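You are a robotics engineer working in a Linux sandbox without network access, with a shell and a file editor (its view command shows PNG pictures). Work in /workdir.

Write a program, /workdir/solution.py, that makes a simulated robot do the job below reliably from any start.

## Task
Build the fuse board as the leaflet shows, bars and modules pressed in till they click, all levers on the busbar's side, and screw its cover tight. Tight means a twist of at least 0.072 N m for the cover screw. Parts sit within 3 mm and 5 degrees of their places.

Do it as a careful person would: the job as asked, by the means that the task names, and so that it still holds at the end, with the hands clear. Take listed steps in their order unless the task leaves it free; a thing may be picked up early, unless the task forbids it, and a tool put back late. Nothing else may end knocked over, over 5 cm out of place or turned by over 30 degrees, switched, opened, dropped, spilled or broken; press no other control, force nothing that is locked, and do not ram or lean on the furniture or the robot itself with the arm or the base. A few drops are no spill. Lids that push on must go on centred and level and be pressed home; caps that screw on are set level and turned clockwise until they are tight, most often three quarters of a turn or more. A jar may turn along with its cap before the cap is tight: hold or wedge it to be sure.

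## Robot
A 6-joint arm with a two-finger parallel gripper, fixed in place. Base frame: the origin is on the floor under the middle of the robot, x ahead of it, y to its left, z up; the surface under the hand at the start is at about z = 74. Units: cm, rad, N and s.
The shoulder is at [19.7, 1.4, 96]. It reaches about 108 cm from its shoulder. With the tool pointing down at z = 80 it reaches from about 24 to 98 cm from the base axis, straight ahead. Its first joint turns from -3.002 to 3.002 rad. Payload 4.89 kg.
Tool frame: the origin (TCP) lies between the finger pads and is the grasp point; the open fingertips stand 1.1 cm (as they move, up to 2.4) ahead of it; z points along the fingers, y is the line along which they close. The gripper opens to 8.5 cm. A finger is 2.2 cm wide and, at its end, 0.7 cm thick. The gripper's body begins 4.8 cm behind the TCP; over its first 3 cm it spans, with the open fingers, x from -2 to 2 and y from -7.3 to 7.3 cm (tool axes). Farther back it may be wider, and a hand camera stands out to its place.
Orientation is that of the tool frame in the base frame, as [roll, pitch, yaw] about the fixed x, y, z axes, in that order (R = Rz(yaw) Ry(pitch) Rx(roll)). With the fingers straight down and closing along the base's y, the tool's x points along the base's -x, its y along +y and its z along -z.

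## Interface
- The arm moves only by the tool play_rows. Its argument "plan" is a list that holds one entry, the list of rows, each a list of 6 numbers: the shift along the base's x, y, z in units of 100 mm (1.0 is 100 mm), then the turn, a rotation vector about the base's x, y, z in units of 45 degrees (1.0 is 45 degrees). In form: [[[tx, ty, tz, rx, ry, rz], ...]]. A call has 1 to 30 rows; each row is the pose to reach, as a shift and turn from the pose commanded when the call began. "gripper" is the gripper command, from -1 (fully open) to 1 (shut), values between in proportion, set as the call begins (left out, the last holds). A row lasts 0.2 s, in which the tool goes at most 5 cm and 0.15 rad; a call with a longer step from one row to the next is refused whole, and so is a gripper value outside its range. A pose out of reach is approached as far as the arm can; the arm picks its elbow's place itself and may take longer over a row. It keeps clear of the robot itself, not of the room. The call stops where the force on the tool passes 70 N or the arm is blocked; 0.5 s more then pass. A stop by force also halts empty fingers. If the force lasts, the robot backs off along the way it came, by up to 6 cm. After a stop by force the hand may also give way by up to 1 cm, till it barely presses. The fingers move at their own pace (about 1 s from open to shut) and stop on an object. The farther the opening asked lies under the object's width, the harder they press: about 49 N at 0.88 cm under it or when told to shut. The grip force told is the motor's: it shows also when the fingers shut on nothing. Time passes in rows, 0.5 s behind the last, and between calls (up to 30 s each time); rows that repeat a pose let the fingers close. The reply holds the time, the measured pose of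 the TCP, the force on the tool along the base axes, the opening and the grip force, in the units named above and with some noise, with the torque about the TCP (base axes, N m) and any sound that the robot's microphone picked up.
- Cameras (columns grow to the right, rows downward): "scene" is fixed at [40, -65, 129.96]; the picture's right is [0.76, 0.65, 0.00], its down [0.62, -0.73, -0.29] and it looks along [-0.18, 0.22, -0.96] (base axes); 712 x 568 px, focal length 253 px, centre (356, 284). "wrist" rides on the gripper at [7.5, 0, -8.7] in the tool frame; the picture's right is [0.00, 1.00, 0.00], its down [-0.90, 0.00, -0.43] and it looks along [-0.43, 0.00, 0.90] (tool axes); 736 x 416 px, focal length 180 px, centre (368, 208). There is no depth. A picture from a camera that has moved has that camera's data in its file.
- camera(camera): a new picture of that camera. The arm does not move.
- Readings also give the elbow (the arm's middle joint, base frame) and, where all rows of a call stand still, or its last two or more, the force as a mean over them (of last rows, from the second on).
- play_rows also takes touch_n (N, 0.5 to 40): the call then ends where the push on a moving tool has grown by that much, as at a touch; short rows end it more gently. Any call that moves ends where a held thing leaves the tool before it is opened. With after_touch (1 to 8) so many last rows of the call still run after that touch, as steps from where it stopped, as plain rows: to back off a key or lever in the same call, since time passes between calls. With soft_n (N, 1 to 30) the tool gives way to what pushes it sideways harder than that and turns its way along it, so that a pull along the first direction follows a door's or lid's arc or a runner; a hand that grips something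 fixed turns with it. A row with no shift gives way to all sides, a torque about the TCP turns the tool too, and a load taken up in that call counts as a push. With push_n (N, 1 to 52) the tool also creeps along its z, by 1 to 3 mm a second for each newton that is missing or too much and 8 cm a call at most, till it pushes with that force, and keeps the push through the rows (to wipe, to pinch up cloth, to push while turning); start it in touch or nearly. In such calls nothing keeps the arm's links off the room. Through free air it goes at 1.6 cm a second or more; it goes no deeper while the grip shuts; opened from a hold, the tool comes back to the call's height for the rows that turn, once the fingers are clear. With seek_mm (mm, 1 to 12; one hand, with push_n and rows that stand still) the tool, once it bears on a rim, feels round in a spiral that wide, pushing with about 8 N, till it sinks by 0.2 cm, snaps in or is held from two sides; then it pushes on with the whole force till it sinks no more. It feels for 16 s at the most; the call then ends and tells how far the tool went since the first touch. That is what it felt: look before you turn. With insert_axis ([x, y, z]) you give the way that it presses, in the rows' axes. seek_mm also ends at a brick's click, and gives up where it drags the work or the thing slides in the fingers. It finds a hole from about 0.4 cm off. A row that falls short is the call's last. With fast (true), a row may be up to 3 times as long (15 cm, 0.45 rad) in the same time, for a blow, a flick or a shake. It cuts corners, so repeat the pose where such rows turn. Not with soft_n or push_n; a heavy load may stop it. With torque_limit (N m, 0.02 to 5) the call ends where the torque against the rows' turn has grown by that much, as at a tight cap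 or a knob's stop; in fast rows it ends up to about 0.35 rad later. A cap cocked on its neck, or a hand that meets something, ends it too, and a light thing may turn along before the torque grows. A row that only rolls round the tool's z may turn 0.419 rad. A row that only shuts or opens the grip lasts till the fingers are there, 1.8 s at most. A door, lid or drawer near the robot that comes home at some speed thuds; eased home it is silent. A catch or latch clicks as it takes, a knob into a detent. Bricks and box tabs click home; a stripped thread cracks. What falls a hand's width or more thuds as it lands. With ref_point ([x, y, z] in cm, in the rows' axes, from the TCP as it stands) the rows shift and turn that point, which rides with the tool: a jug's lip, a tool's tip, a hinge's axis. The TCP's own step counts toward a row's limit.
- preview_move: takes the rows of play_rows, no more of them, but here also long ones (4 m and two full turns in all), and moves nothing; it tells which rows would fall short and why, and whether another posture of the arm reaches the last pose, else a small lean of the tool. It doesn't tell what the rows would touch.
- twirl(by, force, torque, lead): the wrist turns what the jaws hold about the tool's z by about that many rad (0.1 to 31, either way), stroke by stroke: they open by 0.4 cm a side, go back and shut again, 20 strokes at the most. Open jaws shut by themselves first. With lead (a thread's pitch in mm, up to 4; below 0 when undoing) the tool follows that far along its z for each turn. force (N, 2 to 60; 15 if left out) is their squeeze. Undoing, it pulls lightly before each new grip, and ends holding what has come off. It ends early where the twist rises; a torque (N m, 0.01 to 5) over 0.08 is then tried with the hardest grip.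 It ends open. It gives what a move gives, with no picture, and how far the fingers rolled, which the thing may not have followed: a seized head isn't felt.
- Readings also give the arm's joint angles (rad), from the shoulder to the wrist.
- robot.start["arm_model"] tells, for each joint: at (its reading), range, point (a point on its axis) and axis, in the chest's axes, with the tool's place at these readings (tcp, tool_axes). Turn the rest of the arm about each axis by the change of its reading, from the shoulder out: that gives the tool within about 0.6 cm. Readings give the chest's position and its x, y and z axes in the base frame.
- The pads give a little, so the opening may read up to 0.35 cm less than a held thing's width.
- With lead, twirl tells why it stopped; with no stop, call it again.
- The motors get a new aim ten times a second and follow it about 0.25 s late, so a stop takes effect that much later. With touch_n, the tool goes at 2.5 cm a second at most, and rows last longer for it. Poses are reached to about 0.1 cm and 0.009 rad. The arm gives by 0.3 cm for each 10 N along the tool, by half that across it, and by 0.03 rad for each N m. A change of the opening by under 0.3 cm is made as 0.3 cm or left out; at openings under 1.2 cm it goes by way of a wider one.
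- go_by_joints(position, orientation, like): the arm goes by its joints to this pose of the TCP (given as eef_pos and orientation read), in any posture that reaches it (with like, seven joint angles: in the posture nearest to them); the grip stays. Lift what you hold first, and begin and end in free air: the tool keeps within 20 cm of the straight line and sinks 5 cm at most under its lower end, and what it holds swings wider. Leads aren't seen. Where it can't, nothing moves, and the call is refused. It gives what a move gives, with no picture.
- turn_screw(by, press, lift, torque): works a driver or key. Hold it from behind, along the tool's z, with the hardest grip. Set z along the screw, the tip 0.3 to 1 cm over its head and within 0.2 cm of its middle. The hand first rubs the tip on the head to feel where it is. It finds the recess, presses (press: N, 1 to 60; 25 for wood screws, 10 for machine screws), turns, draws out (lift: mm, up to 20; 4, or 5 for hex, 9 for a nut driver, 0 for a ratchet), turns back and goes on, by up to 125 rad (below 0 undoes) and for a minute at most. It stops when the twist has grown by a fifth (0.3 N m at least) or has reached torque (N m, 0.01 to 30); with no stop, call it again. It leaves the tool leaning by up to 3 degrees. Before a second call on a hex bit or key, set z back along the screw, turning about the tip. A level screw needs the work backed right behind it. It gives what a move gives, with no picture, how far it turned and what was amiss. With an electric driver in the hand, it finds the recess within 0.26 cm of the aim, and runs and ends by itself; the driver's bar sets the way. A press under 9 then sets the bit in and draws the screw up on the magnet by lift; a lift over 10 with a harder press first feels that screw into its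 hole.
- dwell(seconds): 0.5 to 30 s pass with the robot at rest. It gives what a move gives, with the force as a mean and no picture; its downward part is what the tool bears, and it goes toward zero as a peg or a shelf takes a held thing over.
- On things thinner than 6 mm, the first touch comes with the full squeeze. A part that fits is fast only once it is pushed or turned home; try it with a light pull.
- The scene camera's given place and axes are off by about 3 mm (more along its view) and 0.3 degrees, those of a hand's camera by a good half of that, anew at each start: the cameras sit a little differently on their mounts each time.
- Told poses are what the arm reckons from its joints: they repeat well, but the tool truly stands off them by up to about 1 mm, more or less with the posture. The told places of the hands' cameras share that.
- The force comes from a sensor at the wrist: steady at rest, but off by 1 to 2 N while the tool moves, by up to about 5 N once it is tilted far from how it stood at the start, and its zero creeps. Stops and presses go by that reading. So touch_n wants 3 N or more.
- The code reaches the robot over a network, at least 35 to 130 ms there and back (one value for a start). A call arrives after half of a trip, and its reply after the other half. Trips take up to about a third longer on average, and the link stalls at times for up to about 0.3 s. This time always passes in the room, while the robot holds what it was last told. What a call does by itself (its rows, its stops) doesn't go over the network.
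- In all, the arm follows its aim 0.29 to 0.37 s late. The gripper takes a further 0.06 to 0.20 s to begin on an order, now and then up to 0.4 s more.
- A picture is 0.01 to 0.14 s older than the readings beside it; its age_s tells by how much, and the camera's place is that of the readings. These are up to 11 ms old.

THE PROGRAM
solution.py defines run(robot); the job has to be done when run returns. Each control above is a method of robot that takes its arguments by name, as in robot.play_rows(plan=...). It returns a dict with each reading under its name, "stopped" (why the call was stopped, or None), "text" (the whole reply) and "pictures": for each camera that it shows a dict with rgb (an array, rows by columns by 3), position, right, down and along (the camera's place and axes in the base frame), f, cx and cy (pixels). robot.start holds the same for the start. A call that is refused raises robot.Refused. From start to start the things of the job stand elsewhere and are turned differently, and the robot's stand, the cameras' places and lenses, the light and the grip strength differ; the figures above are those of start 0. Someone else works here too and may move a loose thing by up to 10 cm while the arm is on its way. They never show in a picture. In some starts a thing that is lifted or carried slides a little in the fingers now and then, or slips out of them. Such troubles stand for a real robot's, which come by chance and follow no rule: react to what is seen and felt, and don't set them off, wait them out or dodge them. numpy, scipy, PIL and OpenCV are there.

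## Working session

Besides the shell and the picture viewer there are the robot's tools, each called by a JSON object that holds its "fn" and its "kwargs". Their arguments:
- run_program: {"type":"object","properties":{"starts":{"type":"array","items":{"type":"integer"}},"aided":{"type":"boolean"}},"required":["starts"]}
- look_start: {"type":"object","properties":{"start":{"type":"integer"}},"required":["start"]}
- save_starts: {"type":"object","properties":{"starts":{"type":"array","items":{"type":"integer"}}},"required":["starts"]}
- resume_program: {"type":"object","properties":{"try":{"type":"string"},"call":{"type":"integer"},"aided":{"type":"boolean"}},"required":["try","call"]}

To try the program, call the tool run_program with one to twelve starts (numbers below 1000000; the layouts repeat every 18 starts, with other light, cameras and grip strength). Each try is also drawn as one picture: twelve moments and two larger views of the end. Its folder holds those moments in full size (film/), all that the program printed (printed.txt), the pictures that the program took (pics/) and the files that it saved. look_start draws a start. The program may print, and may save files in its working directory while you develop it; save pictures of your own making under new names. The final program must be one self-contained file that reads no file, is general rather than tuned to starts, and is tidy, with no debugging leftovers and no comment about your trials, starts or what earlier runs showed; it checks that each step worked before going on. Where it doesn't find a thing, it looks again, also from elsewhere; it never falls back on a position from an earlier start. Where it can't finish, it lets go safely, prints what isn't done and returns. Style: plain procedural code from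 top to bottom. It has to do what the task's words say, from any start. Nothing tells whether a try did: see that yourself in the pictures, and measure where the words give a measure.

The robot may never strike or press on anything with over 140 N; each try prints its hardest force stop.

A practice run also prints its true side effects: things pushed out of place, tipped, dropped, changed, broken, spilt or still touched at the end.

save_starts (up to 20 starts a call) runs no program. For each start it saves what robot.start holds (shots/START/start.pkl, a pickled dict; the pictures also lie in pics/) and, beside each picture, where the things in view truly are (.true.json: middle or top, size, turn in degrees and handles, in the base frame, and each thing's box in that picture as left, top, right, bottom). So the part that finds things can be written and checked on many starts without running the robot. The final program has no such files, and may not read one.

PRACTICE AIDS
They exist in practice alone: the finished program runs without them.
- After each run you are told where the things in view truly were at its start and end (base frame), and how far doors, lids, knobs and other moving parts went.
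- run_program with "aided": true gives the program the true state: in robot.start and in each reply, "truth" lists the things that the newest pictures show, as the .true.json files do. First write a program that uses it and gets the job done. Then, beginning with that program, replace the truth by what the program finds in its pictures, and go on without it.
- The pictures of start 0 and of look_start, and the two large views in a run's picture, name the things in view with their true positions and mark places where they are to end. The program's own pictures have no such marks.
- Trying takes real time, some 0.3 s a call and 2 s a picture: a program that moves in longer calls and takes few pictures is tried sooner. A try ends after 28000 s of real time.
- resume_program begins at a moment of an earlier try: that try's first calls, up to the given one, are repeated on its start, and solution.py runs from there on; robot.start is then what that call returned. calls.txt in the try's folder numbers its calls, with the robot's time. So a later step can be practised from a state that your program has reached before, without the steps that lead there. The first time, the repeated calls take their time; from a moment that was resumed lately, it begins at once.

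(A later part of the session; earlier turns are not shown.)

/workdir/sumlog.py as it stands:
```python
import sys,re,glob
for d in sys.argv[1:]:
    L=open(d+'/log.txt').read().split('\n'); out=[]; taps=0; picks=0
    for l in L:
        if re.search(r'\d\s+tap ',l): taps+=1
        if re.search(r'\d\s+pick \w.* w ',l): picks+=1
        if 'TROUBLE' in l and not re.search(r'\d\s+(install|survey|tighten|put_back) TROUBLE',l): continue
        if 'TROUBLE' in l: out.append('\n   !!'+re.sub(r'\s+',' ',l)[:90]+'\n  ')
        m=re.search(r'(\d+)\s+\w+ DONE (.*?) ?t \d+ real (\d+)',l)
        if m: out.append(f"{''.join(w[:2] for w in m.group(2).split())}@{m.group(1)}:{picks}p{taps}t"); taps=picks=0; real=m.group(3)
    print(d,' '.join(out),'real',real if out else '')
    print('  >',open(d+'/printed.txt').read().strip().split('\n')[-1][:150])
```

```bash
cd /workdir && ls && wc -l src/*.py && python sumlog.py runs/033_start* | head -150
```

```text
build.sh
crop.py
dev.py
exp
f1.py
f2.py
f2m.py
f3.py
f4.py
fitdev.py
lf.py
meas.py
mkres.py
pics
runs
shots
solution.py
src
st1.py
st2.py
st3.py
start0
starts.txt
sumlog.py
t1.py
t10.py
t11.py
t12.py
t13.py
t14.py
t15.py
t2.py
t3.py
t4.py
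t5.py
t6.py
t7.py
t8.py
t9.py
v
view.py
  136 src/a_head.py
  186 src/b_arm.py
  113 src/c_parts.py
  258 src/d_vision.py
  211 src/e_world.py
  144 src/f_plan.py
  132 src/g_moves.py
  111 src/h_fit.py
  127 src/i_screw.py
   41 src/z_run.py
 1459 total
runs/033_start54 @45:0p0t 
   !! 50 install TROUBLE the busbar is no longer where it was seen
   bu@87:1p2t 
   !! 229 install TROUBLE the neutral bar did not go into its place
   
   !! 365 install TROUBLE the neutral bar did not go into its place
   neba@420:4p66t eaba@481:2p2t caen@510:1p1t caen@540:1p1t masw@596:2p2t ealesw@674:3p2t orlebr@706:1p2t orlebr@739:1p2t bllebr@773:1p2t bllebr@807:1p2t grlebr@840:1p2t 
   !! 854 install TROUBLE the arm was stopped on its way: stopped in row 4: the held thing left
   grlebr@913:3p2t 
   !! 972 install TROUBLE the blanking module did not go into its place
   blmo@1033:3p10t co@1063:1p1t sc@1116:2p1t 
   !!1118 install TROUBLE there is no way to take the screw
   
   !!1123 install TROUBLE there is no way to take the screw
   
   !!1128 install TROUBLE there is no way to take the screw
   real 1495
  > SystemError: gave up (debug)
runs/033_start58 @44:0p0t bu@109:2p4t 
   !! 266 install TROUBLE the neutral bar did not go into its place
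   
   !! 398 install TROUBLE the neutral bar did not go into its place
   
   !! 528 install TROUBLE the neutral bar did not go into its place
   real 190
  > SystemError: gave up (debug)
runs/033_start61 @59:0p0t 
   !! 200 install TROUBLE the busbar did not go into its place
   bu@251:3p34t neba@308:2p2t 
   !! 450 install TROUBLE the earth bar did not go into its place
   
   !! 584 install TROUBLE the earth bar did not go into its place
   
   !! 720 install TROUBLE the earth bar did not go into its place
   real 429
  > SystemError: gave up (debug)
runs/033_start65 @45:0p0t bu@153:4p4t neba@238:3p2t eaba@331:3p6t caen@360:1p1t caen@391:1p1t masw@452:2p2t ealesw@533:3p2t orlebr@569:1p2t 
   !! 582 install TROUBLE the arm was stopped on its way: stopped in row 10: the held thing lef
   
   !! 679 install TROUBLE the case was not found
   
   !! 779 install TROUBLE the case was not found
   real 791
  > SystemError: gave up (debug)
```

```bash
cd /workdir && cat src/a_head.py src/b_arm.py src/c_parts.py
```

```text
"""Builds the fuse board. Lengths are in cm; poses are 4 x 4 matrices in the base frame."""
from functools import lru_cache
from types import SimpleNamespace

import cv2
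import numpy as np
from scipy.ndimage import distance_transform_edt, gaussian_filter1d
from scipy.spatial.transform import Rotation

UP = np.array([0.0, 0.0, 1.0])
AXES = np.eye(3)
NO_BOXES = np.zeros((0, 15))

arm = SimpleNamespace()
world = SimpleNamespace()


class Trouble(Exception):
    """A step did not work out."""


# ---------------------------------------------------------------- geometry

def pose(turn=AXES, place=(0, 0, 0)):
    T = np.eye(4)
    T[:3, :3], T[:3, 3] = turn, place
    return T


def shift(x=0.0, y=0.0, z=0.0):
    return pose(place=(x, y, z))


def spin(axis, degrees):
    c, s = np.cos(np.radians(degrees)), np.sin(np.radians(degrees))
    i, j = (axis + 1) % 3, (axis + 2) % 3
    T = np.eye(4)
    T[i, i], T[i, j], T[j, i], T[j, j] = c, -s, s, c
    return T


def inverse(T):
    return pose(T[:3, :3].T, -T[:3, :3].T @ T[:3, 3])


def apply(T, points):
    return np.asarray(points, float) @ T[:3, :3].T + T[:3, 3]


def unit(v):
    return np.asarray(v, float) / np.linalg.norm(v)


def rotation_vector(R):
    return Rotation.from_matrix(R).as_rotvec()


def rotation_matrix(v):
    return Rotation.from_rotvec(v).as_matrix()


def degrees_between(A, B):
    return np.degrees(np.linalg.norm(rotation_vector(A[:3, :3] @ B[:3, :3].T)))


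def distance(A, B):
    return np.linalg.norm(A[:3, 3] - B[:3, 3])


def raised(T, height):
    return shift(z=height) @ T


def swung(T, centre, degrees):
    """T turned about the upright line through the centre."""
    return pose(place=centre) @ spin(2, degrees) @ pose(place=-centre) @ T


def heading(v):
    return np.degrees(np.arctan2(v[1], v[0]))


def solids(bounds, T=np.eye(4)):
    """Boxes given by their two corners, as rows of centre, half size and axes, placed at T."""
    bounds = np.asarray(bounds, float).reshape(-1, 2, 3)
    axes = np.tile(T[:3, :3].ravel(), (len(bounds), 1))
    return np.hstack([apply(T, bounds.mean(1)), abs(bounds[:, 1] - bounds[:, 0]) / 2, axes])


def moved(T, boxes):
    axes = T[:3, :3] @ boxes[:, 6:].reshape(-1, 3, 3)
    return np.hstack([apply(T, boxes[:, :3]), boxes[:, 3:6], axes.reshape(-1, 9)])


def extent(boxes):
    """Half size of each box along the base axes."""
    return (abs(boxes[:, 6:].reshape(-1, 3, 3)) * boxes[:, None, 3:6]).sum(2)


def corners_of(boxes):
    signs = np.indices((2, 2, 2)).reshape(3, -1).T * 2 - 1
    return boxes[:, None, :3] + signs * boxes[:, None, 3:6] @ boxes[:, 6:].reshape(-1, 3, 3).transpose(0, 2, 1)


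def lowest(boxes):
    return (boxes[:, 2] - extent(boxes)[:, 2]).min()


def gap(A, B, most=3.0):
    """The least distance between two sets of boxes, by separating axes; below 0 where they overlap."""
    if not len(A) or not len(B):
        return most
    apart = abs(A[:, None, :3] - B[None, :, :3]) - extent(A)[:, None] - extent(B)[None]
    i, j = np.nonzero(apart.max(2) < most)
    if not len(i):
        return most
    a, b = A[i, 6:].reshape(-1, 3, 3), B[j, 6:].reshape(-1, 3, 3)
    ea, eb = a.transpose(0, 2, 1), b.transpose(0, 2, 1)
    axes = np.concatenate([ea, eb, np.cross(ea[:, :, None], eb[:, None]).reshape(-1, 9, 3)], 1)
    length = np.linalg.norm(axes, axis=2)
    room = abs(axes @ (A[i, :3] - B[j, :3])[:, :, None]) - abs(axes @ a) @ A[i, 3:6, None] - abs(axes @ b) @ B[j, 3:6, None]
    room = np.where(length > 0.05, room[:, :, 0] / np.maximum(length, 0.05), -np.inf)
    return min(most, room.max(1).min())


def first_hit(starts, ways, boxes, skin=0.0):
    """For each ray, after how many lengths of its way it enters a box, and which box that is."""
    if not len(boxes):
        return np.full(len(ways), np.inf), np.zeros(len(ways), int)
    axes = boxes[:, 6:].reshape(-1, 3, 3).transpose(0, 2, 1)
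    start = (axes @ np.atleast_2d(starts).T - axes @ boxes[:, :3, None]).astype(np.float32)
    pace = 1 / ((axes @ ways.T).astype(np.float32) + np.float32(1e-9))
    middle, spread = -start * pace, (boxes[:, 3:6, None] + skin).astype(np.float32) * abs(pace)
    enter, leave = (middle - spread).max(1), (middle + spread).min(1)
    enter[(enter >= leave) | (leave <= 0)] = np.inf
    return enter.min(0), enter.argmin(0)

# ---------------------------------------------------------------- the arm and its hand

UPPER_ARM, FOREARM, WRIST_SIDE, WRIST_OUT, TOOL_LENGTH = 42.5, 39.2, 13.4, 10.0, 24.2
JOINT_LOW = np.array([-1.84, -1.6, 0.22, -1.1, 0.22, -2.98])
JOINT_HIGH = np.array([2.9, 1.9, 2.75, 4.7, 2.9, 2.98])
FLIP = np.diag([-1.0, 1.0, -1.0])
FULL_OPENING = 8.52
PAD = 1.1
SPRING = 0.03
CAMERA = np.array([7.5, 0.0, -8.7])


def joints_for(T):
    """The six joint angles that put the tool at T (one pose or many), the elbow up; the arm is straight where T is too far."""
    x, y, z = np.moveaxis(T[..., :3, 3] - TOOL_LENGTH * T[..., :3, 2] - arm.base, -1, 0)
    out = np.sqrt(np.maximum(x ** 2 + y ** 2 - WRIST_SIDE ** 2, 1.0))
    q1 = np.arctan2(y, x) - np.arctan2(WRIST_SIDE, out)
    R = np.moveaxis(T[..., :3, :3] @ FLIP, (-2, -1), (0, 1))
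    ahead, aside = np.cos(q1) * R[0] + np.sin(q1) * R[1], np.cos(q1) * R[1] - np.sin(q1) * R[0]
    pitch, roll, q6 = np.arctan2(ahead[2], R[2, 2]), -np.arcsin(np.clip(aside[2], -1, 1)), -np.arctan2(aside[0], aside[1])
    out, high = out - WRIST_OUT * np.cos(pitch), z + WRIST_OUT * np.sin(pitch)
    q3 = np.arccos(np.clip((out ** 2 + high ** 2 - UPPER_ARM ** 2 - FOREARM ** 2) / (2 * UPPER_ARM * FOREARM), -1, 1))
    q2 = np.arctan2(out, high) - np.arctan2(FOREARM * np.sin(q3), UPPER_ARM + FOREARM * np.cos(q3))
    return np.stack([q1, q2, q3, q2 + q3 - pitch, np.pi / 2 - roll, q6], -1)


def links_at(q):
    """Frames of the forearm's end, of the wrist's middle and of the tool at these joint angles."""
    d = np.degrees(q)
    forearm = (pose(place=arm.base) @ spin(2, d[0]) @ spin(1, d[1]) @ shift(z=UPPER_ARM)
               @ spin(1, d[2]) @ shift(z=FOREARM))
    wrist = forearm @ spin(1, -d[3]) @ shift(y=WRIST_SIDE)
    return forearm, wrist, wrist @ shift(x=WRIST_OUT) @ spin(0, 90 - d[4]) @ pose(FLIP) @ spin(2, d[5]) @ shift(z=TOOL_LENGTH)


def reachable(T):
    q = joints_for(T)
    return ((q > JOINT_LOW) & (q < JOINT_HIGH)).all(-1)


def strain(T):
    """Grows as the joints near their limits and as the tool leans."""
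    q = joints_for(T)
    return np.exp(-3 * np.minimum(q - JOINT_LOW, JOINT_HIGH - q)).sum(-1) + 1 + T[..., 2, 2]


def fingertip(opening):
    """How far the fingertips stand ahead of the TCP."""
    return np.sqrt(5.715 ** 2 - ((opening - 1.1) / 2) ** 2) - 3.255


def pads(opening):
    y, z = opening / 2, fingertip(opening)
    return solids([[(-PAD, s * y, z - 3.75), (PAD, s * (y + 0.7), z)] for s in (-1, 1)])


@lru_cache(maxsize=200)
def hand(opening):
    """The gripper's outline in the tool frame."""
    y, z = opening / 2, fingertip(opening)
    bounds = [[(-2, -4.2, -10.3), (2, 4.2, -7)], [(-2, -2.5, -7), (2, 2.5, -4.8)],
              [(-5.7, -1.8, -13.2), (-3, 1.8, -8.4)], [(3, -0.8, -13.6), (7.5, 0.8, -11)]]
    parts = [pads(opening), solids([(-1.75, -1.8, -3.4), (1.75, 1.8, -0.1)], pose(place=CAMERA) @ spin(1, -25.5))]
    parts += [solids([(-3.9, -1.6, -29), (3.9, 1.6, -10.2)], spin(2, a)) for a in (0, 45, 90, 135)]
    for s in (-1, 1):
        bounds += [[(-0.8, s * y, z - 3.9), (0.8, s * (y + 1.25), z - 0.6)]]
        knuckle, elbow = (y + 2.2, z - 5.0), (5.9 + 0.6 * min(opening / 4, 1), -7.0 - 0.31 * opening)
        for start, end, half_x, half in (((1.3, -7.8), (y + 0.75, z - 4.3), 2.0, 0.6), (knuckle, elbow, 1.3, 0.85),
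                                         ((y + 0.8, z - 4.7), knuckle, 1.3, 0.7), ((3.1, -8.4), elbow, 1.0, 0.85)):
            way = np.subtract(end, start) * (s, 1)
            along = shift(0, s * start[0], start[1]) @ spin(0, heading(way))
            parts.append(solids([(-half_x, -half, -half), (half_x, np.linalg.norm(way) + half, half)], along))
    return np.vstack(parts + [solids(bounds)])


def arm_outline(T):
    forearm, wrist, _ = links_at(joints_for(T))
    return np.vstack([solids([(-4, -5.5, -FOREARM), (4, 7, 4)], forearm), solids([(-5.5, -7, -4), (14, 4, 4)], wrist)])


def tool_down(place, camera_heading):
    """The tool pointing straight down, with its camera on the side given in degrees."""
    return pose(place=place) @ spin(2, camera_heading + 180) @ pose(FLIP)


def note(reply):
    arm.reply = reply
    arm.at = pose(Rotation.from_euler("xyz", reply["orientation"]).as_matrix(), reply["eef_pos"])
    arm.opening = reply["gripper_width"]
    arm.force = np.array(reply.get("mean force", reply["contact_force"]))
    arm.heard += " ".join(line for line in reply["text"].splitlines() if line.startswith("heard"))


def play(poses, **options):
    """Moves the tool through the poses, one to a row. Returns whether it got to the last one."""
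    for first in range(0, len(poses), 30):
        part = poses[first:first + 30]
        rows = [np.r_[(T[:3, 3] - arm.aim[:3, 3]) / 10, rotation_vector(T[:3, :3] @ arm.aim[:3, :3].T) / (np.pi / 4)].tolist()
                for T in part]
        try:
            note(arm.robot.play_rows(plan=[rows], **options))
        except arm.robot.Refused as refusal:
            raise Trouble(f"a move was refused: {refusal}")
        if arm.reply["stopped"] or "out of reach" in arm.reply["text"]:
            arm.aim = arm.at
            return False
        arm.aim = part[-1]
    return True


def line(A, B, step=4.0):
    way, turn = B[:3, 3] - A[:3, 3], rotation_vector(B[:3, :3] @ A[:3, :3].T)
    count = max(1, int(np.ceil(max(np.linalg.norm(way) / step, np.linalg.norm(turn) / 0.12))))
    return [pose(rotation_matrix(turn * k / count) @ A[:3, :3], A[:3, 3] + way * k / count) for k in range(1, count + 1)]


def glide(T, step=4.0):
    return play(line(arm.aim, T, step) + [T])


def settle(T):
    """Brings the tool to T in free air. The arm moves in steps of 1 mm and half a degree; a greater miss is taken out."""
    for _ in range(3):
        glide(T, 1.0)
        if abs(arm.at - T)[:3, 3].max() < 0.085 and np.degrees(abs(rotation_vector(arm.at[:3, :3] @ T[:3, :3].T))).max() < 0.35:
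            return
        arm.aim = arm.at


def feel(T, newtons=5.0, step=0.4):
    """Moves slowly to T. Returns whether the tool touched something on its way."""
    start = arm.aim[:3, 3]
    if play(line(arm.aim, T, step), touch_n=newtons):
        return False
    if "row's line" in arm.reply["text"]:
        way = unit(T[:3, 3] - start)
        arm.aim = pose(T[:3, :3], start + way * (way @ (arm.at[:3, 3] - start)))
    return True


def set_opening(opening, rows=1):
    play([arm.aim] * rows, gripper=float(np.clip(1 - 2 * opening / FULL_OPENING, -1, 1)))


def grasping_outline():
    """The hand with what it holds, in the tool frame."""
    return np.vstack([hand(arm.opening), arm.load])


def above(T, outline, level):
    """T raised till the outline, given in the tool frame, and the wrist are over the level."""
    return raised(T, max(0.0, level - min(lowest(moved(T, outline)), lowest(arm_outline(T)))))


def hover(T):
    """T raised till the hand and its load pass over everything."""
    return above(T, grasping_outline(), free_level())


def route(A, B):
    """Poses from A up over everything, across by the joints, and down to B."""
    outline, level = grasping_outline(), free_level()
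    tall = np.vstack([NO_BOXES] + [moved(t.pose, t.kind.bulk) for t in world.things if t.kind is LEAFLET])

    def inside(T):
        for _ in range(20):
            if joints_for(T)[2] > JOINT_LOW[2] and gap(np.vstack([moved(T, outline), arm_outline(T)]), tall) >= 3:
                break
            T = shift(*1.5 * unit((arm.base - T[:3, 3]) * (1, 1, 0))) @ T
        return T

    first, last = above(A, outline, level), above(B, outline, level)
    start, end = joints_for(first), joints_for(last)
    count = int(np.ceil(abs(end - start).max() / 0.1))
    corners = [inside(above(links_at(start + (end - start) * k / count)[2], outline, level)) for k in range(1, count)]
    poses = []
    for corner in [first, first] + corners + [last, last, B]:
        poses += line(poses[-1] if poses else A, corner)
    return poses


def travel(T):
    """Takes the tool and its load to T by way of free air."""
    if not play(route(arm.aim, T)):
        raise Trouble("the arm was stopped on its way: " + str(arm.reply["stopped"] or "out of reach"))


# ---------------------------------------------------------------- the parts

WOOD, ORANGE, RED, YELLOW, GREEN, BLUE, PALE, DARK, STEEL, BRASS, HOLE, PLAIN, NOT_WOOD, WARMTH, UNSEEN = range(15)


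def block(colour, x, y, z):
    """A coloured box. Each extent is a half size or a pair of bounds."""
    return colour, np.transpose([(-s, s) if np.isscalar(s) else sorted(s) for s in (x, y, z)])


def decal(colour, x, y, z):
    return block(colour, x, y, (z - 0.04, z + 0.002))


def around(middle, half):
    return middle - half, middle + half


def mirrored(axis, *blocks):
    return list(blocks) + [(colour, np.sort(bounds * (1 - 2 * AXES[axis]), 0)) for colour, bounds in blocks]


def edges_of(colours, bounds, spacing):
    """Points along the edges that show, and the direction of the edge at each."""
    points, ways = [], []
    for low, high in bounds:
        for a, b, c in ((0, 1, 2), (1, 2, 0), (2, 0, 1)):
            if high[a] - low[a] < 0.25:
                continue
            count = max(1, int((high[a] - low[a]) / spacing))
            along = low[a] + (np.arange(count) + 0.5) / count * (high[a] - low[a])
            for u in (low[b], high[b]):
                for v in (low[c], high[c]):
                    on = along[:, None] * AXES[a] + u * AXES[b] + v * AXES[c]
                    probes = on[:, None, None] + 0.03 * np.array([[i * AXES[b] + j * AXES[c]] for i in (-1, 1) for j in (-1, 1)])
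                    inside = ((probes > bounds[:, 0]) & (probes < bounds[:, 1])).all(3)
                    paint = np.where(inside.any(2), colours[::-1][inside[:, :, ::-1].argmax(2)], -1)
                    filled, ordered = (paint >= 0).sum(1), np.sort(paint, 1)
                    shows = (filled % 2 == 1) | ((filled == 2) & (ordered[:, 2] != ordered[:, 3]))
                    points.append(on[shows])
                    ways.append(np.tile(AXES[a], (shows.sum(), 1)))
    return np.vstack(points), np.vstack(ways)


def kind_of(name, blocks, rests, grain=0.25):
    """A kind of thing: how it looks, the room that it takes, and the ways in which it can rest on the bench."""
    colours, bounds = np.array([b[0] for b in blocks]), np.array([b[1] for b in blocks])
    boxes, shown = solids(bounds), colours != UNSEEN
    bulk = boxes[boxes[:, 3:6].min(1) > 0.05]
    middle = (bounds.min((0, 1)) + bounds.max((0, 1))) / 2
    rests = [shift(*-apply(T, middle)[:2], T[2, 3] or -lowest(moved(T, bulk))) @ pose(T[:3, :3]) for T in rests]
    points, ways = edges_of(colours[shown], bounds[shown], 1.2 * grain)
    return SimpleNamespace(name=name, blocks=blocks, boxes=boxes[shown], colours=colours[shown], bulk=bulk, points=points, ways=ways,
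                           middle=middle, radius=np.linalg.norm(bounds.max((0, 1)) - middle), rests=rests, grain=grain, grasps=[])


def module(name, half, colour):
    return kind_of(name, [block(PALE, half, 4.09, (0.48, 4.68)), block(PALE, half, 2.22, (4.68, 7.0)),
                          *mirrored(1, block(PALE, half, (1.82, 4.09), (0, 0.48))),
                          block(colour, half - 0.21, (-1.5, -0.42), (7.0, 7.75)), decal(colour, half - 0.1, (0.2, 0.9), 7.0)],
                   [UPRIGHT, spin(1, 90), spin(1, -90)])


def bar(name, colour):
    """From above, the body shows too little beside the brass for its colour to be seen."""
    heads = [decal(PLAIN, around(0.885 * (k - 3.5), 0.26), 0.26, 2.44) for k in range(8)]
    return kind_of(name, [block(colour, 4.0, 0.6, (0, 1.5)), decal(BRASS, 4.0, 0.6, 1.5), block(BRASS, 3.7, 0.45, (1.5, 2.4)), *heads],
                   [UPRIGHT, spin(0, 90)])


def trough(colour, x, y, half):
    return ([block(colour, around(x, half + 0.22), around(y + s * 0.8, 0.11), (1.6, 3.7)) for s in (-1, 1)]
            + [block(colour, around(x + s * (half + 0.11), 0.11), around(y, 0.69), (1.6, 3.7)) for s in (-1, 1)]
            + [block(colour, around(x, half), around(y, 0.69), (1.6, 3.25))])


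UPRIGHT = np.eye(4)
MARKS = [(GREEN, -7.2, 0.7), (GREEN, -5.4, 0.7), (BLUE, -3.6, 0.7), (BLUE, -1.8, 0.7),
         (ORANGE, 0, 0.7), (ORANGE, 1.8, 0.7), (YELLOW, 4.5, 1.6), (RED, 8.1, 1.6)]
CASE = kind_of("case", [
    block(WOOD, 15, 11.2, (0, 1.3)), block(PALE, 13, 10, (1.3, 1.6)), block(PALE, 13, (-10, -9.73), (1.6, 7.4)),
    block(PALE, 13, (9.73, 10), (1.6, 4.4)), block(PALE, 4.2, (9.73, 10), (4.4, 7.4)), block(PALE, 10, 1.7, (1.6, 3.04)),
    *mirrored(0, block(PALE, (12.73, 13), 9.73, (1.6, 7.4)), block(PALE, (7.8, 13), (9.73, 10), (4.4, 7.4)),
              block(PALE, (10, 10.57), 1.9, (1.6, 4.55)), block(UNSEEN, around(11.7, 0.5), 0.5, (1.6, 7.4))),
    *trough(GREEN, -5.6, 6.6, 4.1), *trough(BLUE, 5.6, 6.6, 4.1), *trough(PALE, -1.8, -6.6, 7.59),
    *[decal(colour, around(x, half), 1.2, 3.04) for colour, x, half in MARKS]], [UPRIGHT], 0.5)
COVER = kind_of("cover", [
    *mirrored(1, block(PALE, 13.42, (2.42, 10.4), (0.8, 1.1)), block(PALE, 10, (2.43, 3.31), (1.1, 2.6)),
              block(PALE, 13.42, (10.15, 10.4), (0, 0.8))),
    *mirrored(0, block(PALE, (10.09, 13.42), 2.42, (0.8, 1.1)), block(PALE, (13.17, 13.42), 10.15, (0, 0.8))),
    decal(YELLOW, 10.05, (-9.32, -6.81), 1.1)], [UPRIGHT], 0.5)
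BUSBAR = kind_of("busbar", [
    block(DARK, 7.5, 0.6, (0, 1.6)), block(ORANGE, 7.2, 0.25, (1.6, 1.9)), block(UNSEEN, 7.5, 0.6, (1.6, 2.6)),
    *[block(ORANGE, around(1.8 * k - 6.3, 0.27), 0.25, (1.9, 2.6)) for k in range(8)]], [UPRIGHT, spin(0, 90), spin(1, 90)])
ENTRY = kind_of("cable entry", [*mirrored(1, block(DARK, 2.3, (0.22, 0.69), (0, 3.4))), block(DARK, 1.71, 0.22, (0.4, 3.4))],
                [UPRIGHT, spin(0, 90)])
BLANK = kind_of("blanking module", [block(PALE, 0.88, 2.22, (0.48, 6.95)), *mirrored(1, block(PLAIN, 0.88, (1.82, 2.22), (0, 0.48)))],
                [UPRIGHT, spin(1, 90)])
EARTH_BAR, NEUTRAL_BAR = bar("earth bar", GREEN), bar("neutral bar", BLUE)
MAIN_SWITCH, LEAKAGE_SWITCH = module("main switch", 1.78, RED), module("earth leakage switch", 1.78, YELLOW)
ORANGE_BREAKER, BLUE_BREAKER, GREEN_BREAKER = (module(name + " lever breaker", 0.88, colour)
                                               for name, colour in (("orange", ORANGE), ("blue", BLUE), ("green", GREEN)))
SCREW = kind_of("screw", [block(STEEL, 0.02, 0.4, 0.155), block(STEEL, 0.02, 0.2, (-1.355, -0.155)),
                          block(UNSEEN, 0.4, 0.4, 0.155), block(UNSEEN, 0.2, 0.2, (-1.355, -0.155))],
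                [shift(z=0.42) @ spin(1, 80.5)], 0.15)
DRIVER = kind_of("screwdriver", [
    block(STEEL, 0.02, 0.25, (0, 10.2)), block(YELLOW, 0.02, 1.3, (10.2, 12.7)), block(DARK, 0.02, 1.55, (12.7, 19.2)),
    block(YELLOW, 0.02, 1.4, (19.2, 20.7)), block(UNSEEN, 0.25, 0.25, (0, 10.2)), block(UNSEEN, 1.6, 1.6, (10.2, 20.7))],
    [shift(z=0.535) @ spin(1, 86.9)], 0.32)
SCREW_STAND = kind_of("screw stand", [block(WOOD, 3.7, 1.7, (0, 1.2)), *mirrored(0, decal(HOLE, around(2, 0.25), 0.25, 1.2))], [UPRIGHT])
LEAFLET = kind_of("leaflet", [block(PALE, 21, (0, 33), (-0.4, 0))], [spin(0, 60)], 1.0)
```

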